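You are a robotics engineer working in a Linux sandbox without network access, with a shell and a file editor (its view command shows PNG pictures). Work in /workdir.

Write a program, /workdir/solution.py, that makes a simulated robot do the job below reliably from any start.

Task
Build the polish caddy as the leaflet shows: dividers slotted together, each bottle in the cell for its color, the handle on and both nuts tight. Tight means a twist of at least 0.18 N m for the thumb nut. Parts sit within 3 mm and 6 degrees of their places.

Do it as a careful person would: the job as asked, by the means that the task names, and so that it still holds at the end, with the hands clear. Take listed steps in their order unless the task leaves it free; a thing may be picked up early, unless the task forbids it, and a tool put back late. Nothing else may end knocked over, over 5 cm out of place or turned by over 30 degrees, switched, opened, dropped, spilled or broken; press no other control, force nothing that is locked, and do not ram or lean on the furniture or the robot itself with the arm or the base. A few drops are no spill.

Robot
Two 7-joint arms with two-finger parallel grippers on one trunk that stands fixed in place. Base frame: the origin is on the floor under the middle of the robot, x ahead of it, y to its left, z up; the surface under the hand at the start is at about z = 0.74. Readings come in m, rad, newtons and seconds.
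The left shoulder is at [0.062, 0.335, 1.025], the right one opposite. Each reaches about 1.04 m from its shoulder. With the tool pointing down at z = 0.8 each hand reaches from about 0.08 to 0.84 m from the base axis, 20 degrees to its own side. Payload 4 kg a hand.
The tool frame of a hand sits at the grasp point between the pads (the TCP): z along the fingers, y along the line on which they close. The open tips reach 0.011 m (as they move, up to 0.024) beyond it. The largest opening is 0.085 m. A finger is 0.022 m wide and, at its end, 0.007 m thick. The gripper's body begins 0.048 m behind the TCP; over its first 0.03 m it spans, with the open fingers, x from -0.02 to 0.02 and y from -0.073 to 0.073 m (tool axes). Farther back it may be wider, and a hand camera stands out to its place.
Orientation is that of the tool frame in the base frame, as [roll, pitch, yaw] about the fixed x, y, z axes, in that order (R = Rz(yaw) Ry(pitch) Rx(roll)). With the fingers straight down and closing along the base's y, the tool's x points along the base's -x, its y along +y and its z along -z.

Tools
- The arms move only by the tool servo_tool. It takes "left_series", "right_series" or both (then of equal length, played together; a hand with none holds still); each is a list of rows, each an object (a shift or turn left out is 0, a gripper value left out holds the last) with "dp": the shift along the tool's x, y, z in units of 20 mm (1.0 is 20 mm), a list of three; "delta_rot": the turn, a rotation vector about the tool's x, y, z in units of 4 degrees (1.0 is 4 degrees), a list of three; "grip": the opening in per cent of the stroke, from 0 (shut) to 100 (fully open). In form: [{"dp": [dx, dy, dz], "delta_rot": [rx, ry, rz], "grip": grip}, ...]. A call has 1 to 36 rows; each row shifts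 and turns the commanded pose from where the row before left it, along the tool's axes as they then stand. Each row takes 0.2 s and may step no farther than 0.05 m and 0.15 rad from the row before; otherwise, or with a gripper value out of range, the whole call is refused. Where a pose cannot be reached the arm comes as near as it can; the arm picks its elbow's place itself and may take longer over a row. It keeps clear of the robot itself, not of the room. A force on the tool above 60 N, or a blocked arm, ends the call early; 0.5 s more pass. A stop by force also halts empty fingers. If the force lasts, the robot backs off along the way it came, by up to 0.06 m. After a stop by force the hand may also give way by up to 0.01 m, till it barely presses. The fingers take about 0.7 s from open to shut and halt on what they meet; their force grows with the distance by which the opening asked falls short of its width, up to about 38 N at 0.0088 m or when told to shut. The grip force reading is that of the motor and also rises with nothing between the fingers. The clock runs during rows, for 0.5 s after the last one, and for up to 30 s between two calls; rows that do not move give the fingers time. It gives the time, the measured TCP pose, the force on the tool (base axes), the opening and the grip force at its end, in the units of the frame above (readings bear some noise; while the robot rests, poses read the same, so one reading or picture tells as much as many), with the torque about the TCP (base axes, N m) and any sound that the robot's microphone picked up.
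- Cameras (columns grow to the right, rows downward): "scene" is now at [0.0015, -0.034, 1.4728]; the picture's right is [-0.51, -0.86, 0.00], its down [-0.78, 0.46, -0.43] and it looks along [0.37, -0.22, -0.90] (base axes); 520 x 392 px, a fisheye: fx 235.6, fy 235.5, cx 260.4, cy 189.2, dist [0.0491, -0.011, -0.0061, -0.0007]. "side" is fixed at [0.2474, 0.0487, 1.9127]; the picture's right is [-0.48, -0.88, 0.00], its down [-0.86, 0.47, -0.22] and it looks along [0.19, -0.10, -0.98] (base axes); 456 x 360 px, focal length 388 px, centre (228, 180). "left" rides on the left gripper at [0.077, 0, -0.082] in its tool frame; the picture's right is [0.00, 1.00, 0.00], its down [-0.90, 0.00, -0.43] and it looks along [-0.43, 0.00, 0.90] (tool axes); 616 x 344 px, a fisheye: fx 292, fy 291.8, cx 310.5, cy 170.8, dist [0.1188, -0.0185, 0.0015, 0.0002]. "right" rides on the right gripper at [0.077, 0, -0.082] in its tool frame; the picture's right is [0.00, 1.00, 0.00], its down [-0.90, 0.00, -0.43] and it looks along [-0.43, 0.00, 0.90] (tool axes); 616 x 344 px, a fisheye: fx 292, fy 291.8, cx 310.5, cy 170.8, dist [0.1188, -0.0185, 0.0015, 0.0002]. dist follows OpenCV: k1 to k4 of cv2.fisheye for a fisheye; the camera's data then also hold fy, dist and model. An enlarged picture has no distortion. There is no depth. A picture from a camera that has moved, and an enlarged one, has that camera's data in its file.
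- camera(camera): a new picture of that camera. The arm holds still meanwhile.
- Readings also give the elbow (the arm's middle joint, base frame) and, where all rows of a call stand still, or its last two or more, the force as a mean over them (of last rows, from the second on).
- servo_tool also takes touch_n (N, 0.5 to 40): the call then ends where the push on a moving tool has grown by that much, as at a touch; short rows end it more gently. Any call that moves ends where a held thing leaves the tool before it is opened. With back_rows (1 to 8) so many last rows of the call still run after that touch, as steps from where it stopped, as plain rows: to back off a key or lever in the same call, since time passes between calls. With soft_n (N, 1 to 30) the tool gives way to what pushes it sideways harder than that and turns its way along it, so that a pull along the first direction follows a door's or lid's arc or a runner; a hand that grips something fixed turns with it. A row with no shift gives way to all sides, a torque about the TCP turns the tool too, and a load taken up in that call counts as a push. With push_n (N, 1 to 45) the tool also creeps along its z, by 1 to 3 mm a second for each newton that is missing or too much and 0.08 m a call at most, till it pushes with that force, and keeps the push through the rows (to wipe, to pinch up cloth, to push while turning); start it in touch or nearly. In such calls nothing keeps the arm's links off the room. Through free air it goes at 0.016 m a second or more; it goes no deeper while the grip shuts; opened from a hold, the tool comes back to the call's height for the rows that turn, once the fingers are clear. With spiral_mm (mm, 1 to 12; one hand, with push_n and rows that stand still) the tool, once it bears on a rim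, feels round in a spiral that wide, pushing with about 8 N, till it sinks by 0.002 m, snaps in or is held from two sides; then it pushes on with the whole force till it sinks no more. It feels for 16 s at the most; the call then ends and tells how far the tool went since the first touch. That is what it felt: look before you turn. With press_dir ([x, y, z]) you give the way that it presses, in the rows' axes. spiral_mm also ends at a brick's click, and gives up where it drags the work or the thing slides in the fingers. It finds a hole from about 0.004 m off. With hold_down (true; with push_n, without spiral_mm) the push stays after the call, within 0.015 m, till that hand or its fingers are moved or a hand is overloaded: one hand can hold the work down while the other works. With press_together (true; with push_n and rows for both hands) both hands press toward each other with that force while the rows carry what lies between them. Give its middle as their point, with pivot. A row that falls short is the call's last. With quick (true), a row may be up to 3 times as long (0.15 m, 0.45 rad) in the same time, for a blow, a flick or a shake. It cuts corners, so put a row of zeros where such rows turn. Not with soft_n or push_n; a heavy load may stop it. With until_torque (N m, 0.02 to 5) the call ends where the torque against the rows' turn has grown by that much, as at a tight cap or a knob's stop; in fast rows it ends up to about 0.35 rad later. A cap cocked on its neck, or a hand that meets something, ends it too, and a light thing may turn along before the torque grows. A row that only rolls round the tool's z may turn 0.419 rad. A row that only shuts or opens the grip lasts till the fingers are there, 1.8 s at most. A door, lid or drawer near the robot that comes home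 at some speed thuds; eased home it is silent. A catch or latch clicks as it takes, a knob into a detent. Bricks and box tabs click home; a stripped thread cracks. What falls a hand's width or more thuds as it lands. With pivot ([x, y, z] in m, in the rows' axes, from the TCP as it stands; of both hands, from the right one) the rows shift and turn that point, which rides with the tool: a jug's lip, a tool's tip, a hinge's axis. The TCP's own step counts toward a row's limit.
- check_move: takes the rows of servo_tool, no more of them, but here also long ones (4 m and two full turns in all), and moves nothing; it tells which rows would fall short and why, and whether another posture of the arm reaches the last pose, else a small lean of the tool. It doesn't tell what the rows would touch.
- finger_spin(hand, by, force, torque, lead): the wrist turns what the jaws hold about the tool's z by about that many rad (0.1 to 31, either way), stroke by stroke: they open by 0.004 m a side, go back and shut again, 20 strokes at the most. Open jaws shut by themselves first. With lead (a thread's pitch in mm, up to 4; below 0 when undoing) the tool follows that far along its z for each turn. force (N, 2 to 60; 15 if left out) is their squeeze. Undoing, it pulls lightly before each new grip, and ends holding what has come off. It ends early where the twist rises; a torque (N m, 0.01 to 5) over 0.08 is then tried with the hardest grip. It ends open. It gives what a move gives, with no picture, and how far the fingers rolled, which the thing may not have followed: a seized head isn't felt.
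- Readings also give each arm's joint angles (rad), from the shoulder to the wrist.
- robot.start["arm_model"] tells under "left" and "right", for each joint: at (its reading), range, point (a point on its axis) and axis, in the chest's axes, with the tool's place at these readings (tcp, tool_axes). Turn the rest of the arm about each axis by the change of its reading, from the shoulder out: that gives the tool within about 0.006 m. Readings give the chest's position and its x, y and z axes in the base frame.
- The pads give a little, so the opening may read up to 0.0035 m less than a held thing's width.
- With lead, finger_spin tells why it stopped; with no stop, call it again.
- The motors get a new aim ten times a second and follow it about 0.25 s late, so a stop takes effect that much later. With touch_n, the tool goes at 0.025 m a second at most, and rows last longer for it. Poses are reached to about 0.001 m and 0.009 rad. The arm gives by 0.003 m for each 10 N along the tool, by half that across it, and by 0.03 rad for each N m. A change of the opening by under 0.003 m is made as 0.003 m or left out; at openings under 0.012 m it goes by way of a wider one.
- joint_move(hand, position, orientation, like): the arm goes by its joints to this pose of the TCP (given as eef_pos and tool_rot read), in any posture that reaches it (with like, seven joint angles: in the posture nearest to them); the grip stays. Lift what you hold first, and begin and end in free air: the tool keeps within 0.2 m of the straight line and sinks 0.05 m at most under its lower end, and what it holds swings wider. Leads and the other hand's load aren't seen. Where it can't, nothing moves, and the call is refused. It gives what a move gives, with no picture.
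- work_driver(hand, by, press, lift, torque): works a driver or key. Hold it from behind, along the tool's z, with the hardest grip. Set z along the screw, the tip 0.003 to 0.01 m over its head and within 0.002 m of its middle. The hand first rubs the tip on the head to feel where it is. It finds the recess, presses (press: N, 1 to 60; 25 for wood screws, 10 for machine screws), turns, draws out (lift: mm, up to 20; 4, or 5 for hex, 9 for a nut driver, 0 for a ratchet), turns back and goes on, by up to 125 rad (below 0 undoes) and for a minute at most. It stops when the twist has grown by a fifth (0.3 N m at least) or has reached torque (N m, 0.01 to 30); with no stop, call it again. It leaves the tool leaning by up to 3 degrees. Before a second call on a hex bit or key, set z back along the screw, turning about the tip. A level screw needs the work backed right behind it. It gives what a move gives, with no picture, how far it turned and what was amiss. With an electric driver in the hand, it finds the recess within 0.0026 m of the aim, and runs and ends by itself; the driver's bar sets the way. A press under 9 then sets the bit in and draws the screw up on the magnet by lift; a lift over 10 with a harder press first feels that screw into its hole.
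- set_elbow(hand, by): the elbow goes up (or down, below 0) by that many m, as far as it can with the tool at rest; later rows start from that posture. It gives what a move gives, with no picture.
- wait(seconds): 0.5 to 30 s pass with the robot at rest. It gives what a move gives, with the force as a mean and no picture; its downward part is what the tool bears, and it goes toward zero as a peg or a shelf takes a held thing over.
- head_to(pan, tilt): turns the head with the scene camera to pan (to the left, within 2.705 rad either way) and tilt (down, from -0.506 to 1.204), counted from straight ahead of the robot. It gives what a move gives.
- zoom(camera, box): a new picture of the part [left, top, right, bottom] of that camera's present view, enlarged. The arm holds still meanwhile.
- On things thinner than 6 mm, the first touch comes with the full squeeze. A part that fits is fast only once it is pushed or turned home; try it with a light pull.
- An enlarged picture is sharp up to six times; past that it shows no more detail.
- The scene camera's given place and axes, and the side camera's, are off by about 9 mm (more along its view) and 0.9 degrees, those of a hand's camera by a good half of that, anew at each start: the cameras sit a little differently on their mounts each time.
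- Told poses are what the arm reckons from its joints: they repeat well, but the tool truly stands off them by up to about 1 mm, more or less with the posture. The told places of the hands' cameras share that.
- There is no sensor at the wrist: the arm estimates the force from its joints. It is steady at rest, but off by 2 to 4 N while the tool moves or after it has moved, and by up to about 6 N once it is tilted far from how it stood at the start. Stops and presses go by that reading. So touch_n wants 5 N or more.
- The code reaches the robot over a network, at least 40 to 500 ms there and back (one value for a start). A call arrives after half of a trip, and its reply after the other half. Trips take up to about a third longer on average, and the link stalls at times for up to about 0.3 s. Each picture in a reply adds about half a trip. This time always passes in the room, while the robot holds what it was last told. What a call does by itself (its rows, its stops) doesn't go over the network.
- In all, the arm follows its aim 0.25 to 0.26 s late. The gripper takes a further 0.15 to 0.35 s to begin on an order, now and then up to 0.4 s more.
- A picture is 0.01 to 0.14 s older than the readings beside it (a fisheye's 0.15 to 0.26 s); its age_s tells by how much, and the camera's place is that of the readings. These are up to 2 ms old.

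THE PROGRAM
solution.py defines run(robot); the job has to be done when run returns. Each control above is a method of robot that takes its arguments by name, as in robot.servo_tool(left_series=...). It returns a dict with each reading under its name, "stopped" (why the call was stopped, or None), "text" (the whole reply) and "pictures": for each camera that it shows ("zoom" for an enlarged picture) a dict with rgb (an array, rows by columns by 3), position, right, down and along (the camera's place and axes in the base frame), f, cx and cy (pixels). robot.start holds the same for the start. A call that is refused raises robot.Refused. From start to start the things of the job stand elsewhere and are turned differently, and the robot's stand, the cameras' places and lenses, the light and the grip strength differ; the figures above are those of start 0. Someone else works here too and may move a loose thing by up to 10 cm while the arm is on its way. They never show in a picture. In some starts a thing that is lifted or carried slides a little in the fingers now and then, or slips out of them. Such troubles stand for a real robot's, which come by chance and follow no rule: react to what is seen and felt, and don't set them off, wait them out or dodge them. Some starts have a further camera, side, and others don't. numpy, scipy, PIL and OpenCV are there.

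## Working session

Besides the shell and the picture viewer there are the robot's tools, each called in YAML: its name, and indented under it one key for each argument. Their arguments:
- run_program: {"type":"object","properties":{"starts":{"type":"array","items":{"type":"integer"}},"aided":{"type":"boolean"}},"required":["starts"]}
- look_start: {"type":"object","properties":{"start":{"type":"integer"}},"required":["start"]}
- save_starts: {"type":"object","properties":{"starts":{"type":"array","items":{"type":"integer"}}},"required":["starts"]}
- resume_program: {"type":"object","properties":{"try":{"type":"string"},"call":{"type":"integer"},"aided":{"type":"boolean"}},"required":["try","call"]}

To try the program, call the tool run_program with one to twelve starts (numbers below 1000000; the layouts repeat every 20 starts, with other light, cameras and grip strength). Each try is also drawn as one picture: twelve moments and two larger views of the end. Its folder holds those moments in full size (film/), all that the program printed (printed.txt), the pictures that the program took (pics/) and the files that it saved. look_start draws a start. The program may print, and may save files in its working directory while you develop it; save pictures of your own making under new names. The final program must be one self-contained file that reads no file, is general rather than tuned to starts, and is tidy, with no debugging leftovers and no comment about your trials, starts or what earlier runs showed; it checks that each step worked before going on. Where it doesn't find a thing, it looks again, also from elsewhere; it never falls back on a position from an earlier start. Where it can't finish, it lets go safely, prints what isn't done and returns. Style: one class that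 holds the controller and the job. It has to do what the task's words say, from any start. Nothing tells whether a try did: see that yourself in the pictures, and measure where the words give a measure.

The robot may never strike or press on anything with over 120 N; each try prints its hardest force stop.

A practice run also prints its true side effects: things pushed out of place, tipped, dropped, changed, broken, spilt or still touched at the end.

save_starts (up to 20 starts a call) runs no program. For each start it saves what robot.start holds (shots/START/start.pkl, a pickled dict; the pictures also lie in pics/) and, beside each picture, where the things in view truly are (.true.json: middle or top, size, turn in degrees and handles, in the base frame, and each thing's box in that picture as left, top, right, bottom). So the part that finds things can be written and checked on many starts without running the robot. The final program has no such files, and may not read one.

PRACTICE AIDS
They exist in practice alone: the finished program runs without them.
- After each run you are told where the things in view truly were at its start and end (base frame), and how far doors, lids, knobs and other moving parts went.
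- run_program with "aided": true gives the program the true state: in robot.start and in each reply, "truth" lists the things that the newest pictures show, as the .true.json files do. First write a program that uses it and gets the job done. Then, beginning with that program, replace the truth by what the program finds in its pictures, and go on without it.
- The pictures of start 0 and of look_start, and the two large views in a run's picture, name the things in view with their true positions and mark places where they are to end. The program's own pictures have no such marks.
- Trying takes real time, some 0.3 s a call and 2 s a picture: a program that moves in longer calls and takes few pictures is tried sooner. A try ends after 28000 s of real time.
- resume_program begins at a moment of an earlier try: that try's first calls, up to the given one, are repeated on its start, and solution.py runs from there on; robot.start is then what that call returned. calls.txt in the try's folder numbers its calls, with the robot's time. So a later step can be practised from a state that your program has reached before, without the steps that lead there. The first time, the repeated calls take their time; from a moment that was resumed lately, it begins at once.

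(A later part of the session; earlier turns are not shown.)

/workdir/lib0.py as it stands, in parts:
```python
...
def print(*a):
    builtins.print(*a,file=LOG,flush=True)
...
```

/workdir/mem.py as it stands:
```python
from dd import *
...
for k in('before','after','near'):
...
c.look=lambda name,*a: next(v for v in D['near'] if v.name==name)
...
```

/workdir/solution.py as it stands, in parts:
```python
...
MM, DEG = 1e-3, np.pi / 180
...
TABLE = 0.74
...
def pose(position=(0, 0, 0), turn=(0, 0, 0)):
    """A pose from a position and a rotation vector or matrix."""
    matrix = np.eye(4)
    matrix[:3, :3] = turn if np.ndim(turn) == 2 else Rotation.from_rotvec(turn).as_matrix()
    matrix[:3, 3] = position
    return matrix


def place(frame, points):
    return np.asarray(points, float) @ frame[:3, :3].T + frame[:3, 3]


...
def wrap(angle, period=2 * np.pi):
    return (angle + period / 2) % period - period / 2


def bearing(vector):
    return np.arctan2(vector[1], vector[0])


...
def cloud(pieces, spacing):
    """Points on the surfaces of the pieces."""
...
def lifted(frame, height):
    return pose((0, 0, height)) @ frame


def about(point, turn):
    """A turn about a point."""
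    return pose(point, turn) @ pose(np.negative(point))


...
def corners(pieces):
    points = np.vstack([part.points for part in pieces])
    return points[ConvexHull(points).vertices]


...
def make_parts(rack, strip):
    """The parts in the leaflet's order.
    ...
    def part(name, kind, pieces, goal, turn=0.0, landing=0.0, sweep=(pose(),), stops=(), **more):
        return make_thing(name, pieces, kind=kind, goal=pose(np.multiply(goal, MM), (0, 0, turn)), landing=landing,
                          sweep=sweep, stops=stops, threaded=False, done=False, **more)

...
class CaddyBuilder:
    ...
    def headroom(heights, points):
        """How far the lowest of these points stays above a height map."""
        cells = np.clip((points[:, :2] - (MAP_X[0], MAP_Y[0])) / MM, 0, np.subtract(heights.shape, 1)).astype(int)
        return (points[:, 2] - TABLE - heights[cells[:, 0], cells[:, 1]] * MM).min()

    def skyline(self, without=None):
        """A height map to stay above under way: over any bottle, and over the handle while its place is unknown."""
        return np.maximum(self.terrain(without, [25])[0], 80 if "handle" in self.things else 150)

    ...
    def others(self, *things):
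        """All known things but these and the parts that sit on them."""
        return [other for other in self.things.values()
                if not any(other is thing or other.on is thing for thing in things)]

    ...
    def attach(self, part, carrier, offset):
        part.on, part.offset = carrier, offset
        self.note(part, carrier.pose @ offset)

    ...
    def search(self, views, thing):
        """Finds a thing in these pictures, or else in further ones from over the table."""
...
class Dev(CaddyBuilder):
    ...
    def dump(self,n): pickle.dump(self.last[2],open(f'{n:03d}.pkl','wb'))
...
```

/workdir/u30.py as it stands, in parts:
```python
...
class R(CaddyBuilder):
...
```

View /tmp/m.jpg

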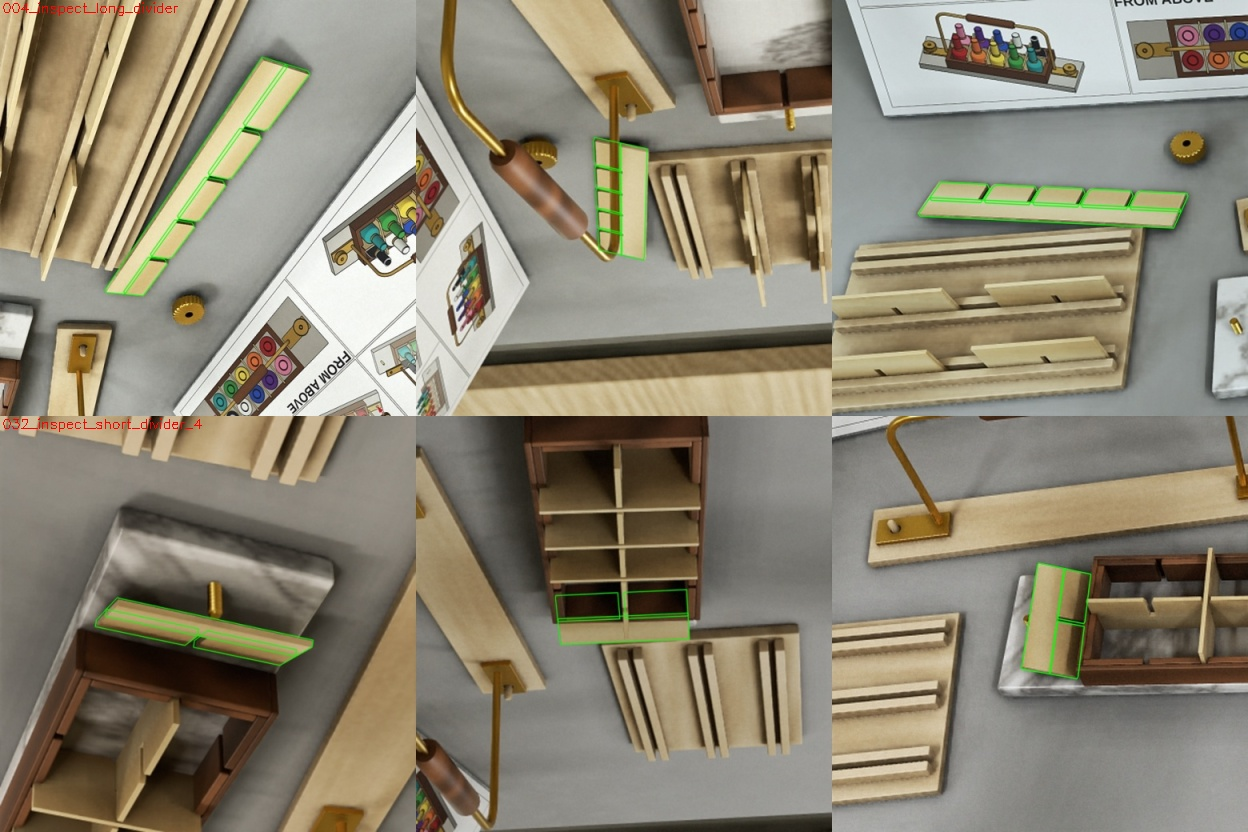

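```bash
cd /workdir && awk '/^PLAN.*short divider 2/{f=1} /^PLAN.*short divider 3/{f=0} f' runs/030_start101/log.txt | grep -v "  lower" | sed -E 's/stopped in row ([0-9]+) \([a-z]+ hand\): the force on the tool changed.*/touch r\1/; s/ +/ /g; s/\[ /[/g' | cut -c1-190
```

```text
PLAN #179 t229 short divider 2 at (517.9,376.5,8.0,-89.6) left g4/18 w3 lean 0 effort 4.8 
 [19] #183 confirm rack True 0.81/207 moved [1.01 -0.03 0.06]
 [20] #186 confirm rack True 0.80/206 moved [-0.06 0.07 0.02]
 #189 pick True 0.0028
 [21] #196 gauge ok base 0.79/1326 [0.01 -0.92 0.01 0.05] body 0.36/180 [-1.36 -0.04 -0.23 -0.03 -0.48 -0.01] rel [-1.09 -0.27 64.35 -0.3 0.18 -0.11]
 [22] #203 gauge ok base 0.86/1077 [-0.05 0.16 0.02 -0.03] body 0.59/167 [-0.07 -0.01 2.19 -0.29 0.2 0.23] rel [-0.91 0.12 30.75 -0.12 -0.13 -0.31]
 [23] #211 gauge ok base 0.86/1062 [0.29 -0.04 0.02 -0.02] body 0.46/156 [0.23 0.05 1.48 -0.21 -0.42 0.03] rel [0.02 -0.07 18.55 -0.32 0.3 0.08]
 #212 t266 left z71.7 hd3 w2.8 F[1.0, 0.2, 1.8] T[0.01, 0.09, 0.1] touch r4
 #213 t267 left z71.7 hd3 w2.8 F[0.2, -0.2, 1.3] T[-0.03, 0.12, 0.14] touch r3
 #213 insert False height 11.2
 [24] #218 gauge ok base 0.80/1317 [0.25 0.08 -0.01 -0.07] body 0.59/154 [0.08 0.11 1.51 0.08 -0.1 -0.08] rel [-0.17 -0.02 61.97 0.28 0.3 -0.11]
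 [25] #225 gauge ok base 0.82/1217 [-0.34 -0.22 0.01 -0.04] body 0.66/177 [-0.2 0.04 2.29 0.19 -0.13 0. ] rel [-0.36 0.47 30.68 0.37 -0.11 -0.07]
 [26] #233 gauge ok base 0.88/1084 [-0.1 0.32 0.02 -0.01] body 0.55/162 [-0.07 0.04 1.11 -0.07 0.48 -0.03] rel [-1.05 0.27 19.26 -0.22 -0.4 -0.04]
 #234 t283 left z71.5 hd3 w2.8 F[0.9, -0.8, 1.8] T[0.21, 0.31, 0.09] touch r5
 #235 t284 left z71.5 hd3 w2.8 F[0.5, -1.3, 1.6] T[0.11, 0.24, 0.16] touch r3
 #235 insert False height 6.2
 [27] #240 gauge ok base 0.80/1339 [0.1 -0.11 0.01 0.12] body 0.79/153 [0.56 0.14 4.28 -0.29 -1.1 -0.1 ] rel [-0.59 -0.3 58.87 -0.17 1.28 0.06]
 [28] #247 gauge ok base 0.79/1291 [0.12 -0.04 0.01 -0.08] body 0.81/177 [-0.64 0.01 0.9 0.07 0.85 -0.01] rel [0.75 -0.45 32.5 0.07 -1.07 0.15]
 [29] #261 gauge ok base 0.87/1105 [0. -0.06 0.02 -0.02] body 0.68/199 [-0.17 0.27 -0.6 0.69 0.69 -0.24] rel [0.92 -1.17 24.34 0.65 -0.96 0.42]
 #261 insert False height 24.4
 [30] #266 gauge ok base 0.82/1349 [0.14 0.35 0.02 0.03] body 0.84/159 [0.52 0.06 0.07 0.54 0.05 -0.07] rel [1.45 0.41 60.55 1.31 -0.53 0.46]
 [31] #273 gauge ok base 0.87/1212 [-0.14 -0.47 0.05 0.01] body 0.82/172 [-0.41 -0.03 0.47 0.26 0.12 0.13] rel [0.41 -0.16 32.59 0.46 0.24 -0.54]
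 #283 t319 left z94.2 hd2 w2.8 F[1.5, 0.2, 1.2] T[-0.09, 0.24, 0.04] touch r1
 [32] #287 gauge ok base 0.87/1123 [0.01 0.29 0.02 0.02] body 0.67/200 [0. -0.04 -0.34 0.11 0.2 0. ] rel [-0.2 0.12 24.01 0.05 -0.22 0.12]
 #287 insert False height 24.0
 [33] #292 gauge ok base 0.79/1353 [-0.18 -0.17 0. 0.06] body 0.80/200 [-0.01 0.11 0.17 0.16 0.17 -0.03] rel [0.11 0.06 63.92 0.22 -0.39 0.1 ]
 [34] #299 gauge ok base 0.86/1207 [0.08 0.04 0.02 -0.1 ] body 0.82/179 [-0.14 -0.02 0.12 -0.1 -0.04 -0. ] rel [-1.23 0.13 32.71 -0.23 0.16 0.09]
 [35] #313 gauge ok base 0.87/1113 [0.05 0.03 0.04 -0.04] body 0.64/220 [0.15 -0.11 -0.24 0.09 0.28 0.1 ] rel [0.46 -0.42 23.95 -0.03 -1.15 0.21]
 #313 insert False height 24.0
 [36] #318 gauge ok base 0.80/1349 [-0.06 0.05 -0.01 0.06] body 0.79/153 [0.06 0.08 0.07 -0.14 0.25 -0.06] rel [0.76 0.13 60.63 -0.05 -0.82 0.21]
 [37] #325 gauge ok base 0.87/1201 [0.12 0.06 0.03 -0.03] body 0.80/179 [-0.21 -0.06 0.13 -0.17 -0.06 0.04] rel [-1.11 0.2 32.9 -0.12 -0.03 0.14]
 [38] #339 gauge ok base 0.87/1190 [-0.03 -0.11 0.03 -0. ] body 0.70/214 [0.16 -0.06 -0.22 -0.55 -0.28 -0.04] rel [-1.18 -1.12 24.72 -0.67 0.66 0.07]
 #339 insert False height 24.7
 [39] #344 gauge ok base 0.87/1232 [-0.3 0.19 0.02 0.13] body 0.77/159 [-0.11 0.03 -0.14 -0.22 0.09 0. ] rel [-0.9 -0.75 60.07 -0.66 0.34 0.06]
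 [40] #351 gauge ok base 0.87/1201 [0.32 0.01 0.04 -0.15] body 0.80/179 [-0.17 -0.09 0.39 -0.16 0.24 0.1 ] rel [0.56 0.53 32.56 -0.36 -0.03 -0.06]
 #361 t375 left z93.6 hd2 w2.8 F[1.7, 0.5, 0.5] T[-0.23, 0.22, 0.06] touch r2
 #362 t376 left z94.4 hd3 w2.8 F[1.0, -0.4, 0.2] T[0.06, 0.13, 0.16] touch r1
 [41] #366 gauge ok base 0.85/1132 [-0.01 0.04 0.03 0.04] body 0.69/196 [0.19 -0.06 -0.25 0.09 0.75 -0.01] rel [1.95 -0.34 24.41 -0.15 -0.65 -0.33]
 #366 insert False height 24.4
PLAN #374 t386 short divider 2 at (402.9,478.8,322.8,100.8) left g4/18 w3 lean 31 effort 3.2 
 [43] #380 gauge ok base 0.86/1250 [0.21 -1.06 0.01 -0.03] body 0.81/190 [-0.41 0.12 -0.03 0.02 0.35 -0.03] rel [-0.08 -0.98 64.75 -0.03 -0.25 0.05]
 [44] #387 gauge ok base 0.86/1211 [-0.23 0.05 0.06 -0.05] body 0.76/176 [0.04 -0.01 0.13 -0.04 -0.14 -0.04] rel [-0.34 -0.17 33.2 0.01 0.33 0.13]
 [45] #401 gauge ok base 0.87/1117 [0. 0.1 0.03 -0. ] body 0.67/162 [0.34 -0.05 0.4 -0.09 -0.39 0.06] rel [0.2 0.01 20.31 -0.32 0.05 0.25]
 #402 t414 left z71.2 hd3 w2.8 F[0.8, -1.4, 0.4] T[0.1, 0.19, 0.12] touch r6
 #403 t416 left z71.2 hd3 w2.8 F[0.7, -1.0, 1.3] T[-0.04, 0.19, 0.16] touch r2
 #403 insert True height 0.5
 [46] #409 gauge ok base 0.88/1338 [0.06 0.02 -0. 0.02] body 0.49/185 [0.39 0.2 0.56 0.57 -0.51 -0.04] rel [0.38 0.26 0.56 0.56 -0.49 -0.06]
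 sits True
```

```bash
cd /workdir && awk '/^PLAN.*nut 1/{f=1} f' runs/030_start104/log.txt | grep -v "  lower" | sed -E 's/stopped in row ([0-9]+) \([a-z]+ hand\): the force on the tool changed.*/touch r\1/; s/ +/ /g; s/\[ /[/g' | grep -v "gauge" | cut -c1-110 | awk 'NR<75'
```

```text
PLAN #794 t1190 nut 1 at (422.3,66.7,0.0,-6.5) left g0/1 w26 lean 15 effort 6.0 
 [103] #799 confirm nut 1 True 0.49/149 moved [-0.66 -0.88 1.57]
 [104] #802 confirm nut 1 True 0.41/144 moved [0.13 -0.02 1.25]
 #805 pick True 0.0267
 #823 t1239 left z53.7 hd74 w26.4 F[0.2, 2.1, 3.4] T[-0.09, 0.09, 0.16] touch r3
 #824 t1241 left z53.8 hd74 w26.4 F[0.3, 2.3, 3.0] T[-0.13, 0.08, 0.14] touch r2
 #824 insert True height 6.8
 [107] #832 confirm base True 0.79/1821 moved [0.33 0.48 0.06]
 [108] #856 confirm base True 0.79/1797 moved [0.27 -0.34 0.04]
 [109] #880 confirm base True 0.78/1781 moved [-0.43 0.37 0.05]
 [110] #904 confirm base True 0.79/1775 moved [-0.06 0.11 -0.02]
 stroke counted 1.49 grip 37 w 0000000000000 twist 0.00
 [111] #935 confirm base True 0.78/2048 moved [0.02 0.12 -0.1 ]
 stroke counted 1.32 grip 37 w 1111111111100 twist 0.07
 [112] #954 confirm base True 0.78/2035 moved [0.17 -0.05 0.07]
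 stroke counted 1.15 grip 37 w 0000000000000 twist 0.04
 [113] #973 confirm base True 0.78/2031 moved [0.08 -0.02 -0. ]
 stroke counted 0.99 grip 37 w 0000000000000 twist 0.03
 [114] #992 confirm base True 0.79/2030 moved [-0.23 0.24 -0.01]
 stroke counted 0.82 grip 37 w 0000000000000 twist 0.12
 [115] #1011 confirm base True 0.79/2035 moved [-0.13 -0.3 0. ]
 stroke counted 0.65 grip 37 w 0000000000000 twist 0.14
 [116] #1030 confirm base True 0.78/2027 moved [0.11 0.14 -0.01]
 stroke counted 0.49 grip 36 w 0000112 twist 0.39
 [117] #1043 confirm base True 0.79/2019 moved [-0.51 -0.88 0.11]
 stroke counted 0.40 grip 37 w 2222112222101 twist 0.38
 [118] #1062 confirm base True 0.79/2043 moved [0.23 1.1 -0.14]
 stroke counted 0.24 grip 37 w 22221012 twist 0.41
 [119] #1076 confirm base True 0.78/2027 moved [-0.85 -1.03 0.09]
 screw True
 sits True
PLAN #1091 t1643 nut 2 at (492.3,49.7,0.0,14.1) right g0/1 w26 lean 15 effort 6.4 
 [122] #1097 confirm nut 2 True 0.53/148 moved [-0.24 0.41 -0.05]
 [123] #1100 confirm nut 2 True 0.51/144 moved [0.19 0.06 -0.24]
 #1103 pick True 0.0264
 #1121 t1699 right z53.4 hd-56 w26.4 F[0.4, -0.6, -0.3] T[0.18, 0.38, 0.15] touch r3
 #1122 t1700 right z53.4 hd-56 w26.4 F[0.5, -0.9, -0.9] T[0.28, 0.38, 0.1] touch r1
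 #1122 insert True height 6.4
 [126] #1130 confirm base True 0.79/2067 moved [-0.06 -1.14 0.18]
 [127] #1154 confirm base True 0.78/2001 moved [1.13 -2.42 0.69]
 [128] #1178 confirm base True 0.77/2000 moved [0.92 -1.5 0.47]
 [129] #1202 confirm base True 0.78/2105 moved [-0.14 1.5 -0.52]
 stroke counted 1.50 grip 37 w 0000000000000 twist 0.09
 [130] #1237 confirm base True 0.79/2105 moved [1.64 0.16 -0.08]
 stroke counted 1.33 grip 37 w 0000000000000 twist 0.15
 [131] #1256 confirm base True 0.80/2121 moved [0.3 -0.04 0.04]
 stroke counted 1.17 grip 37 w 0000000000000 twist 0.26
 [132] #1275 confirm base True 0.79/2103 moved [0.06 -0.18 0.05]
 stroke counted 1.00 grip 37 w 0000000000000 twist 0.07
 [133] #1294 confirm base True 0.79/2107 moved [0.11 -0.28 0.04]
 stroke counted 0.83 grip 37 w 0000000000000 twist 0.22
 [134] #1313 confirm base True 0.78/2080 moved [0.64 -0.15 0.15]
 stroke counted 0.67 grip 38 w 0000000000000 twist 0.03
 [135] #1332 confirm base True 0.78/2041 moved [0.92 -2.36 0.66]
 stroke counted 0.50 grip 37 w 0000000000000 twist 0.15
 [136] #1351 confirm base True 0.78/2126 moved [0.68 -0.08 0.09]
 stroke counted 0.33 grip 37 w 0000000000000 twist 0.27
 [137] #1370 confirm base True 0.79/2119 moved [0.19 -0.16 0.04]
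 stroke counted 0.17 grip 37 w 0000000000000 twist 0.20
 [138] #1389 confirm base True 0.79/2121 moved [0.19 -0.43 0.1 ]
 stroke counted 0.00 grip 36 w 0000000000000 twist 0.22
 [139] #1408 confirm base True 0.78/2130 moved [0.42 -0.29 0.08]
 stroke counted 0.00 grip 37 w 0000000000000 twist 0.10
 [140] #1427 confirm base True 0.77/2077 moved [1.59 -2.52 0.79]
 stroke counted 0.00 grip 37 w 0000000000000 twist 0.12
 [141] #1446 confirm base True 0.77/2138 moved [-0.04 -0.07 0.01]
 stroke counted 0.00 grip 37 w 0000000000000 twist 0.11
 [142] #1465 confirm base True 0.78/2142 moved [0.48 -0.34 0.11]
 stroke counted 0.00 grip 36 w 0000000000000 twist 0.14
 [143] #1484 confirm base True 0.78/2123 moved [0.31 -0.09 0.03]
 stroke counted 0.00 grip 37 w 0000000000000 twist 0.05
 [144] #1503 confirm base True 0.78/2131 moved [0.19 -0.39 0.11]
 stroke counted 0.00 grip 37 w 0000000000000 twist 0.21
 [145] #1522 confirm base True 0.78/2121 moved [0.2 -0.21 0.07]
```

```bash
cd /workdir && awk '/^PLAN.*nut 1/{f=1} f' runs/030_start104/log.txt | grep -v "  lower" | sed -E 's/stopped in row ([0-9]+) \([a-z]+ hand\): the force on the tool changed.*/touch r\1/; s/ +/ /g; s/\[ /[/g' | grep -v "gauge" | cut -c1-110 | awk 'NR>=75'; for s in 100 101 102 103 104 106 108 109; do echo "== $s"; awk '/^PLAN.*nut/{printf "\n%s %s %s: ", $4,$5,$8} /stroke counted/{printf "%s%s ", $NF, ($7 ~ /[2-9]/ ? "*" : "")} /screw/{printf "%s", $2}' runs/030_start$s/log.txt; echo; done
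```

```text
 stroke counted 0.00 grip 37 w 0000000000000 twist 0.15
 [146] #1541 confirm base True 0.78/2125 moved [0.52 -0.64 0.14]
 stroke counted 0.00 grip 37 w 0000000000000 twist 0.17
 [147] #1560 confirm base True 0.78/2062 moved [1.65 -2.25 0.87]
 stroke counted 0.00 grip 37 w 0000000000000 twist 0.44
 [148] #1579 confirm base True 0.78/2165 moved [0.31 -0.58 0.04]
 stroke counted 0.00 grip 37 w 0000000000000 twist 0.21
 [149] #1598 confirm base True 0.79/2173 moved [0.23 -0.07 0.08]
 stroke counted 0.00 grip 37 w 0000000000000 twist 0.14
 [150] #1617 confirm base True 0.78/2152 moved [0.43 -0.05 0.08]
 stroke counted 0.00 grip 37 w 0000000000000 twist 0.14
 [151] #1636 confirm base True 0.79/2158 moved [0.24 -0.45 0.12]
 stroke counted 0.00 grip 36 w 0000000000000 twist 0.27
 [152] #1655 confirm base True 0.79/2136 moved [0.91 -2.21 0.58]
 stroke counted 0.00 grip 36 w 0000000000000 twist 0.21
 [153] #1674 confirm base True 0.79/2179 moved [0.33 -0.31 0.09]
 stroke counted 0.00 grip 37 w 0000000000000 twist 0.16
 [154] #1693 confirm base True 0.79/2174 moved [0.17 0.16 0.09]
 stroke counted 0.00 grip 37 w 0000000000000 twist 0.22
 [155] #1712 confirm base True 0.78/2154 moved [0.36 -0.49 0.05]
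 stroke counted 0.00 grip 37 w 00112 twist 0.56
 [156] #1723 confirm base True 0.78/2052 moved [-0.08 0.77 0.23]
 stroke counted 0.00 grip 36 w 21012 twist 0.39
 [157] #1734 confirm base True 0.77/1926 moved [2.19 -2.58 0.82]
 screw True
 sits True
END 2520.6 1743 3653.6342401504517 []
== 100

nut 1 right: 0.24 -0.03 0.09 0.15 0.04 0.15 0.37* 0.49* True
nut 2 right: 0.12 0.08 0.14 0.16 0.11 0.20 0.48* 0.24 0.44* True
== 101

nut 1 right: 0.07 0.33 0.22 0.39 0.17 0.35 0.45* 0.51* True
nut 2 left: 0.06 0.14 0.07 0.15 0.17 0.12 0.40* 0.38* True
== 102

nut 1 right: 
nut 1 right: 0.19 0.29 0.11 0.09 0.02 0.34 0.52* 0.45* True
nut 2 right: 
nut 2 right: 0.19 0.13 0.14 0.04 0.01 0.23 0.34 0.37* 0.48* True
== 103

nut 1 right: 0.20 0.18 0.23 0.30 0.20 0.23 0.51* 0.28* True
nut 2 left: 0.10 0.08 0.10 0.29 -0.03 0.15 0.21 0.14 0.05 0.26 0.09 0.10 0.03 0.09 0.18 0.15 0.15 0.14 0.11 0.13 0.22 0.30* 0.45* True
== 104

nut 1 left: 0.00 0.07 0.04 0.03 0.12 0.14 0.39* 0.38* 0.41* True
nut 2 right: 0.09 0.15 0.26 0.07 0.22 0.03 0.15 0.27 0.20 0.22 0.10 0.12 0.11 0.14 0.05 0.21 0.15 0.17 0.44 0.21 0.14 0.14 0.27 0.21 0.16 0.22 0.56* 0.39* True
== 106

nut 1 left: 0.10 0.08 0.06 0.03 0.04 0.14 0.18 0.08 0.17 0.46* 0.29* True
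nut 2 right: 0.08 0.25 0.45 0.26 0.15 0.15 0.11 0.25 0.24 0.15 0.26 0.25 0.36 0.11 0.22 0.32 0.19 0.25 0.25 0.33 True
== 108

nut 1 right: 0.16 0.07 0.10 0.05 0.09 0.12 0.16 0.19 0.18 0.09 0.19 0.38 0.33* 0.49* True
nut 2 left: 0.01 0.07 0.24 0.17 0.12 0.20 0.38* 0.27* True
== 109

nut 1 right: 0.22 0.15 0.25 0.08* 0.16 0.24 0.16 0.45* 0.36* True
nut 2 right: 0.04 0.07 0.00 0.12 0.09 0.14 0.41* 0.46* True
```

```bash
cd /workdir && awk '/^PLAN.*nut 2/{f=1} f' runs/030_start106/log.txt | grep -v "  lower" | sed -E 's/stopped in row ([0-9]+) \([a-z]+ hand\): the force on the tool changed.*/touch r\1/; s/ +/ /g; s/\[ /[/g' | cut -c1-170 | (head -22; echo ...; tail -16); for s in 100 101 102 103 104 106 108 109; do grep "gauge" runs/030_start$s/log.txt | tail -1 | cut -c1-200; done
```

```text
PLAN #1188 t1714 nut 2 at (536.5,117.2,0.0,-12.4) right g0/1 w26 lean 15 effort 6.2 
 [132] #1194 confirm nut 2 True 0.58/146 moved [0.37 -0.91 0.86]
 [133] #1197 confirm nut 2 True 0.53/144 moved [0.45 0.16 -0.41]
 #1200 pick True 0.027
 [134] #1207 gauge ok base 0.86/470 [0.59 1.54 -0.03 0.19] body 0.64/84 [0.79 -0.01 -0.02 -0.01 0. 0.01] rel [0.9 0.26 52.72 0.17 -0.01 -0.44]
 [135] #1214 gauge ok base 0.78/466 [-0.13 -1.29 0.02 -0.29] body 0.50/59 [-0.22 -0.3 -0.18 0.03 -0.01 0. ] rel [-1.08 -0.11 21.6 -0.46 -0.08 0.31]
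 #1220 t1770 right z59.6 hd-62 w27.0 F[-2.3, 3.0, 0.5] T[-0.57, -0.12, 0.05] touch r3
 #1221 t1771 right z59.4 hd-62 w27.0 F[-1.8, 1.3, -0.4] T[-0.28, -0.17, -0.11] touch r3
 #1221 insert False height 12.6
 [136] #1226 gauge ok base 0.88/475 [-0.32 0.91 -0.03 0.28] body 0.60/83 [0.69 0.12 0.09 -0.01 0.02 0. ] rel [0.46 0.51 52.57 0.18 -0.02 -0.15]
 [137] #1233 gauge ok base 0.77/490 [0.43 -0.16 -0. -0.17] body 0.50/60 [-0.64 0.01 0.17 0.01 -0.01 0. ] rel [-2.26 0.49 22.51 -0.2 -0.11 0.01]
 #1237 insert False height 18.8
 [138] #1242 gauge ok base 0.88/510 [-0.44 -0.22 -0. 0.16] body 0.63/76 [0.4 -0.04 -0.15 -0.02 -0.01 0.01] rel [-1.34 -0.33 52.63 -0.22 -0.09 -0.15]
 [139] #1249 gauge ok base 0.80/485 [0.31 -0.71 0.04 -0.29] body 0.47/56 [-0.17 -0.13 0.01 0.01 -0. -0. ] rel [1.96 0.28 21.56 -0.19 -0.07 0.14]
 #1253 t1804 right z58.6 hd-62 w27.0 F[0.0, 5.0, 0.9] T[-0.69, -0.02, 0.1] touch r3
 #1253 insert False height 12.1
 [140] #1258 gauge ok base 0.86/472 [-0.32 1.37 -0.02 0.31] body 0.59/92 [0.4 0.02 0.38 -0. -0.04 0. ] rel [1.37 -0.29 53.17 -0.33 -0.06 -0.21]
 [141] #1265 gauge ok base 0.79/486 [0.71 -0.39 0. -0.19] body 0.43/60 [-0.24 0.17 0.1 -0.01 -0.02 0. ] rel [-0.07 -0.76 22.02 -0.11 0.37 -0.02]
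 #1273 t1824 right z52.7 hd-62 w27.0 F[0.1, 2.8, 1.8] T[-0.53, 0.03, 0.01] touch r3
 #1274 t1826 right z52.7 hd-62 w27.0 F[0.3, 2.7, 1.6] T[-0.55, 0.03, -0.01] touch r1
 #1274 insert True height 6.4
 [142] #1282 confirm base True 0.79/2137 moved [-0.69 -1.41 -0.19]
...
irm base True 0.79/2069 moved [0.01 -0.08 0.03]
 stroke counted 0.00 grip 27 w 0000000000000 twist 0.19
 [162] #1693 confirm base True 0.79/2060 moved [0.54 -0.1 0.11]
 stroke counted 0.00 grip 27 w 0000000000000 twist 0.25
 [163] #1712 confirm base True 0.80/2060 moved [1.09 -2.56 0.77]
 stroke counted 0.00 grip 27 w 0000000000000 twist 0.25
 [164] #1731 confirm base True 0.79/2050 moved [0.18 -0.11 0.03]
 stroke counted 0.00 grip 26 w 0000000000001 twist 0.33
 [165] #1750 confirm base True 0.81/2039 moved [0.21 -0.14 0.02]
 [166] #1758 confirm base True 0.81/1774 moved [-0.08 1.14 0.08]
 [167] #1766 confirm base True 0.82/1785 moved [-0.17 -0.06 0.07]
 screw True
 [168] #1772 gauge ok base 0.85/582 [-0.22 -0.39 0.02 0.07] body 0.75/71 [-0.59 -0.21 0.81 -0.45 -0.41 -0.05] rel [-0.37 0.37 0.76 -0.44 -0.42 -0.12]
 sits True
END 2491.7 1775 3492.330484390259 []
  [139] #1369 gauge ok base 0.88/648 [-0.64  0.7  -0.06  0.04] body 0.67/75 [-0.93  0.89  0.48  0.05 -0.15 -0.02] rel [-0.28  0.29  0.69  0.04 -0.12 -0.06]
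  [174] #1610 gauge ok base 0.85/649 [-0.63 -0.4  -0.03 -0.1 ] body 0.63/66 [-0.94 -0.16  0.4   0.13 -0.09  0.05] rel [-0.31 -0.01  0.74  0.13 -0.07  0.15]
  [151] #1463 gauge ok base 0.86/683 [-0.59 -0.32  0.02 -0.2 ] body 0.80/65 [-0.46  0.45 -0.17 -0.11 -0.27  0.05] rel [ 0.13  0.25  0.03 -0.11 -0.28  0.25]
  [166] #1696 gauge ok base 0.91/671 [ 0.04 -0.07 -0.    0.05] body 0.75/60 [-0.65 -0.22  1.16 -0.36 -0.1  -0.09] rel [-0.68 -0.04  1.16 -0.34 -0.09 -0.13]
  [158] #1740 gauge ok base 0.87/624 [-0.43  0.22  0.05  0.  ] body 0.75/71 [-0.65  0.4   0.81 -0.29 -0.18  0.07] rel [-0.22  0.19  0.71 -0.3  -0.2   0.06]
  [168] #1772 gauge ok base 0.85/582 [-0.22 -0.39  0.02  0.07] body 0.75/71 [-0.59 -0.21  0.81 -0.45 -0.41 -0.05] rel [-0.37  0.37  0.76 -0.44 -0.42 -0.12]
  [191] #1784 gauge ok base 0.86/650 [-1.07 -0.4   0.07 -0.05] body 0.60/70 [-1.22 -0.44  0.62  0.24 -0.14  0.  ] rel [-0.16 -0.18  0.74  0.25 -0.18  0.05]
  [144] #1405 gauge ok base 0.87/568 [-0.38  0.24  0.01  0.12] body 0.67/75 [-0.78 -0.22  0.24  0.59 -0.07  0.1 ] rel [-0.4  -0.14  0.53  0.59 -0.08 -0.02]
```

```bash
cd /workdir && cat mem.py; cat x6.py; ls *.py | tr '\n' ' '; ls runs/030_start105/*.pkl | grep state; cat sub.py
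```

```text
from dd import *
import resource,time,tracemalloc
print('import',rss())
c,part,D=load(sys.argv[1]); print(part.name,'load',rss())
for k in('before','after','near'):
    for v in D[k]: v.tints=None; v.likenesses={}
c.look=lambda name,*a: next(v for v in D['near'] if v.name==name)
tracemalloc.start()
def step(tag,f):
    tracemalloc.reset_peak(); t=time.time(); r=f(); print(tag,r,'cur/peak MB',[x>>20 for x in tracemalloc.get_traced_memory()],rss(),f'{time.time()-t:.1f}s')
for t in [c.base,c.rack]+[p for p in c.parts if p.name in c.things and not p.on][:11]: step('scan '+t.name,lambda:(c.scan(D['after'],t),(t.pose[:3,3]*1e3).round(1)))
step('rummage',lambda:(c.rummage(D['after'],part),(part.pose[:3,3]*1e3).round(1)))
step('plan',lambda:c.plan(part,False).effort)

class Dropper(Dev):
    todo={}
    def pick(self,part,plan):
        if not super().pick(part,plan): return False
        if part.name not in self.todo: return True
        mode=self.todo.pop(part.name); hand=plan.hand; rng=self.rng; hold=np.linalg.inv(self.held[hand].hold); mid=corners(part.pieces).mean(0)
        f=lifted(part.pose,rng.uniform(0.0,0.03))
        if mode=='table':
            maps=self.terrain(part,MARGINS); spots=[pose(np.array(s)+(0,0,0.04),part.pose[:3,:3]) for s in self.free_spots(part)]
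            spots=[s for s in spots if self.effort(hand,s@hold,maps,0.03)<20] or [f]; f=spots[rng.integers(min(6,len(spots)))]
        if mode=='base': f=pose((*rng.uniform(-0.02,0.02,2),0.06))@self.base.pose@part.goal@(plan.put.turn if plan.put.stop is None else pose())
        self.travel(hand,lifted(f,0.02)@hold)
        if hand not in self.held: return False
        a=rng.uniform(0,2*np.pi); lean=np.array([np.cos(a),np.sin(a),0])*{'bottle':35,'nut':40,'divider':20,'handle':8}[part.kind]*DEG
        if part.kind=='divider': lean=part.pose[:3,0]*rng.choice([-1,1])*20*DEG
        self.move(hand,about(place(part.pose,mid),lean)@self.tool(hand))
        log('INJECT',part.name,mode,where(part.pose))
        self.grip(hand,self.state[hand+'_width']+0.02); self.move(hand,lifted(self.tool(hand),0.04)); self.grip(hand,0)
        return False
    def screw(self,part,plan): return True
    def sits(self,hand,part): return super().sits(hand,part) or part.threaded
    def build(self):
        self.survey(); self.rng=rng=np.random.default_rng(int(self.base.pose[0,3]*1e6)); P=self.parts
        b1,b2=P[5+rng.integers(5)],P[10+rng.integers(5)]
        self.todo={P[1].name:'here',P[2].name:'base',P[3].name:'here',b1.name:'here',b2.name:'base',P[16].name:'here'}
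        self.todo[P[0].name]=rng.choice(['here','table','base'])
        for part in (P[0],P[1],P[2],P[3],b1,b2,P[16]):
            try: self.install(part); log('DONE',part.name)
            except RuntimeError as e:
                log('GAVEUP',part.name,e); self.clear_away()
                if part is P[0] or self.held: break
def run(robot):
    c=Dropper(robot); t0=time.time()
    try: c.build()
    except Exception: log(traceback.format_exc()); print(traceback.format_exc()[-400:])
    log('END',c.state['time_s'],c.calls,time.time()-t0)
dd.py dev.py e1.py e10.py e2.py e3.py e4.py e5.py e6.py e7.py e8.py e9.py ev.py gb.py gb1.py gb2.py geo.py lib0.py mem.py mos.py off.py old025.py pv.py rp.py rp1.py shape.py solution.py sub.py t1.py t10.py t11.py t2.py t3.py t4.py t5.py t6.py t7.py t8.py t9.py u1.py u10.py u11.py u12.py u13.py u14.py u15.py u16.py u17.py u18.py u19.py u2.py u20.py u21.py u22.py u23.py u24.py u25.py u26.py u27.py u28.py u29.py u3.py u30.py u31.py u32.py u4.py u5.py u6.py u7.py u8.py u9.py unused.py x1.py x5.py x6.py x_nut.py x_tq.py x_tq2.py runs/030_start105/state_107.pkl
runs/030_start105/state_121.pkl
runs/030_start105/state_135.pkl
runs/030_start105/state_149.pkl
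runs/030_start105/state_163.pkl
runs/030_start105/state_177.pkl
runs/030_start105/state_191.pkl
runs/030_start105/state_205.pkl
runs/030_start105/state_219.pkl
runs/030_start105/state_45.pkl
runs/030_start105/state_79.pkl
runs/030_start105/state_93.pkl
import glob
def sub(a,b,files='src/*.py'):
    hits=[f for f in glob.glob(files) if a in open(f).read()]
    assert len(hits)==1 and open(hits[0]).read().count(a)==1,(hits,a)
    s=open(hits[0]).read(); open(hits[0],'w').write(s.replace(a,b))
```

```bash
cd /workdir && which gcc cc g++ clang 2>/dev/null; cat dd.py | head -40; cat > fall.py <<'EOF'
# rough rigid-body sampler of where dropped parts come to rest (offline planning tests only)
import sys,glob,pickle,re,time
from solution import *
import solution as S
def load(run):
    f=min(glob.glob(f'runs/{run}/state_*.pkl'),key=lambda f:int(re.search(r'state_(\d+)',f)[1]))
    c=object.__new__(S.CaddyBuilder); vars(c).update(pickle.load(open(f,'rb')))
    old=c.parts; c.parts=make_parts(c.rack,c.strip)
    for p,o in zip(c.parts,old): p.pose=o.pose; c.things[p.name]=p
    c.state={}; c.held={}; c.balked=[]
    return c
def stage(c,k):
    for p in c.parts[:k]: c.attach(p,c.base,p.goal); p.done=True
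    return c.parts[k]
H=0.002
class Scene:
    def __init__(s,things,lo,hi):
        s.lo=lo; s.shape=np.ceil((hi-lo)/H).astype(int); planes=[np.array([[0,0,1,-TABLE]])]; n=1
        ax=[lo[i]+H*(np.arange(s.shape[i])+.5) for i in range(3)]
        best=np.broadcast_to(np.float32(ax[2]-TABLE),s.shape).copy(); s.idx=np.zeros(s.shape,np.int16)
        for t in things:
            for p in t.pieces:
                if p.stuff=='groove': continue
                P=p.planes@np.linalg.inv(t.pose); pts=place(t.pose,p.points)
                sl=tuple(slice(*np.searchsorted(a,(e.min()-.005,e.max()+.005))) for a,e in zip(ax,pts.T))
                if any(x.stop<=x.start for x in sl): continue
                d=np.full(best[sl].shape,-9,np.float32); k=np.zeros(d.shape,np.int16)
                for j,q in enumerate(P):
                    if q[2]<-0.9 and t.name!='handle': continue
                    e=np.float32(q[0]*ax[0][sl[0],None,None]+q[1]*ax[1][sl[1],None]+q[2]*ax[2][sl[2]]+q[3]); m=e>d; d[m]=e[m]; k[m]=j
                m=d<best[sl]; best[sl][m]=d[m]; s.idx[sl][m]=k[m]+n; planes.append(P); n+=len(P)
        s.P=np.vstack(planes); s.near=best<0.006
def simulate(sc,part,frames,v,w,T=0.9,mu=0.5):
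    if part.kind=='divider':
        half=np.abs(corners(part.pieces)[:,0]).max()-.0015; r=.0015
        pts=np.array([(x,0,z) for x in np.linspace(-half,half,int(half/.0016)) for z in np.linspace(.0015,.0365,12)])
    else: pts=cloud(part.pieces,.004); r=0.0
    com=pts.mean(0); pts=pts-com; I=np.eye(3)*(pts**2).sum(1).mean()-pts.T@pts/len(pts); Ii=np.linalg.inv(I)
    x=np.array([place(f,com) for f in frames]); R=np.array([f[:3,:3] for f in frames]); dt=4e-4; B=len(x); k=(0.35/dt)**2
    for it in range(int(T/dt)):
        arm=pts@R.transpose(0,2,1); p=arm+x[:,None]
        cell=((p-sc.lo)/H).astype(np.int32); np.clip(cell,0,sc.shape-1,out=cell); fl=(cell[...,0]*sc.shape[1]+cell[...,1])*sc.shape[2]+cell[...,2]
        b,j=np.nonzero(sc.near.ravel()[fl]); P=sc.P[sc.idx.ravel()[fl[b,j]]]; d=r-(P[:,:3]*p[b,j]).sum(1)-P[:,3]; m=d>0
        b,j,n,d=b[m],j[m],P[m,:3],np.minimum(d[m],.002); a=arm[b,j]; cnt=np.maximum(np.bincount(b,minlength=B),1)[b]
        u=v[b]+np.cross(w[b],a); un=(u*n).sum(1); ut=u-un[:,None]*n
        fn=np.maximum(k*.12*d-0.17/dt*un,0)/cnt; sp=np.linalg.norm(ut,axis=1)+1e-9
        f=fn[:,None]*n-ut*(np.minimum(mu*fn,0.25/dt*sp/cnt)/sp)[:,None]
        F=np.stack([np.bincount(b,f[:,i],B) for i in range(3)],1); tq=np.cross(a,f); M=np.stack([np.bincount(b,tq[:,i],B) for i in range(3)],1)
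        v=v+dt*(F+(0,0,-9.81)); w=(w+dt*np.einsum('bij,jk,blk,bl->bi',R,Ii,R,M))*(1-dt)
        x=x+dt*v; R=Rotation.from_rotvec(w*dt).as_matrix()@R
    return [pose(xx,RR)@pose(-com) for xx,RR in zip(x,R)],np.linalg.norm(v,axis=1)+0.03*np.linalg.norm(w,axis=1)
def drops(run,k,n,seed=0):
    c=load(run); part=stage(c,k); rng=np.random.default_rng(seed); a,b=part.pose,c.base.pose@part.goal; sky=c.skyline(part); fr=[]; vs=[]
    turn=wrap(bearing(b[:3,0])-bearing(a[:3,0]),np.pi); pts=cloud(part.pieces,.004)
    at=lambda t:pose((*(a+(b-a)*t)[:2,3],TABLE),(0,0,bearing(a[:3,0])+turn*t))
    level=max(-c.headroom(sky,place(at(t),pts)) for t in np.linspace(0,1,12))+.008
    for _ in range(n):
        t=rng.choice([0,rng.uniform(),1],p=(.35,.55,.1)); h=rng.uniform(.03,level) if t==0 else level if t<1 else rng.uniform(.06,level)
        fr.append(lifted(at(t),h)@about(pts.mean(0),rng.normal(0,(3*DEG,8*DEG,2*DEG)))); way=(b-a)[:3,3]*(1,1,0)
        vs.append(way/np.linalg.norm(way)*(0<t<1)*rng.uniform(.1,.2)+rng.normal(0,.02,3))
    xy=np.array([f[:3,3] for f in (a,b)]); lo=np.r_[xy.min(0)[:2]-.26,TABLE-.006]; hi=np.r_[xy.max(0)[:2]+.26,TABLE+.17]
    out,sp=simulate(Scene(c.others(part),lo,hi),part,fr,np.array(vs),rng.normal(0,1.5,(n,3)))
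    return [(run,k,f) for f,s in zip(out,sp) if s<.03]
if __name__=='__main__':
    res=[]; name=sys.argv[1]; ks=eval(sys.argv[2])
    for i,run in enumerate(sys.argv[3:]):
        for k in (ks[0],ks[1+i%(len(ks)-1)]) if len(ks)>1 else ks:
            t=time.time(); r=drops(run,k,12,i); res+=r; print(run,k,len(r),f'{time.time()-t:.0f}s',[int(np.degrees(np.arccos(abs(f[2,1])))) for _,_,f in r],flush=True)
    pickle.dump(res,open(f'/tmp/falls_{name}.pkl','wb'))
EOF
export OMP_NUM_THREADS=1 OPENBLAS_NUM_THREADS=1
(python3 fall.py a "[0,1,2,3,4]" 030_start10{0..9} > /tmp/fa.txt 2>&1 &) ; python3 fall.py b "[0,3,4,1,2]" 029_start{50,51,42,43,44,45,46,47,48} 028_start11 > /tmp/fb.txt 2>&1; sleep 5; cat /tmp/fa.txt /tmp/fb.txt
```

```text
import sys,pickle,glob,cv2,numpy as np
from solution import *
def load(f):
    D=pickle.load(open(f,'rb')); c=CaddyBuilder.__new__(CaddyBuilder)
    S=pickle.load(open(sorted(glob.glob(f.rsplit('/',1)[0]+'/state_*.pkl'),key=len)[0],'rb'))
    c.base=make_thing("base", base_pieces(), spins(30,np.pi)); c.rack=make_thing("rack", rack_pieces(),spins(30,np.pi,-np.pi)); c.strip=make_thing("handle's stand", strip_pieces(),spins(45,np.pi)); c.leaflet=make_thing('leaflet',leaflet_pieces(),[])
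    c.parts=make_parts(c.rack,c.strip); c.held={}; c.balked=[]; c.bounds=np.array([[0,0,-1.]]); c.before=D['before']; c.shoulders,c.senses,c.mounts=S['shoulders'],S['senses'],S['mounts']
    allt={t.name:t for t in [c.base,c.rack,c.strip,c.leaflet]+c.parts}; c.things={}
    for n,t in D['things'].items(): allt[n].pose=t.pose; c.things[n]=allt[n]
    part=allt[D['name']]; part.pose=D['origin']; part.former=D['origin']; part.on=None
    for p in c.parts:
        if p.name not in c.things: p.on=None
        elif p.on and np.abs(p.on.pose@p.offset-p.pose).max()>0.02: p.on=c.base; p.offset=np.linalg.inv(c.base.pose)@p.pose
    for k in('before','after','near'):
        for v in D[k]: v.weight=1; v.play=play((3,3,7),0.3)
    return c,part,D
030_start100 0 12 1s [0, 22, 38, 56, 11, 20, 32, 5, 81, 33, 18, 7]
/workdir/fall.py:68: RuntimeWarning: invalid value encountered in arccos
  t=time.time(); r=drops(run,k,12,i); res+=r; print(run,k,len(r),f'{time.time()-t:.0f}s',[int(np.degrees(np.arccos(abs(f[2,1])))) for _,_,f in r],flush=True)
Traceback (most recent call last):
  File "/workdir/fall.py", line 68, in <module>
    t=time.time(); r=drops(run,k,12,i); res+=r; print(run,k,len(r),f'{time.time()-t:.0f}s',[int(np.degrees(np.arccos(abs(f[2,1])))) for _,_,f in r],flush=True)
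                                                                                            ~~~^^^^^^^^^^^^^^^^^^^^^^^^^^^^^^^^^^^^
ValueError: cannot convert float NaN to integer
029_start50 0 11 1s [0, 23, 82, 0, 65, 20, 0, 7, 0, 82, 7]
/workdir/fall.py:68: RuntimeWarning: invalid value encountered in arccos
  t=time.time(); r=drops(run,k,12,i); res+=r; print(run,k,len(r),f'{time.time()-t:.0f}s',[int(np.degrees(np.arccos(abs(f[2,1])))) for _,_,f in r],flush=True)
Traceback (most recent call last):
  File "/workdir/fall.py", line 68, in <module>
    t=time.time(); r=drops(run,k,12,i); res+=r; print(run,k,len(r),f'{time.time()-t:.0f}s',[int(np.degrees(np.arccos(abs(f[2,1])))) for _,_,f in r],flush=True)
                                                                                            ~~~^^^^^^^^^^^^^^^^^^^^^^^^^^^^^^^^^^^^
ValueError: cannot convert float NaN to integer
```

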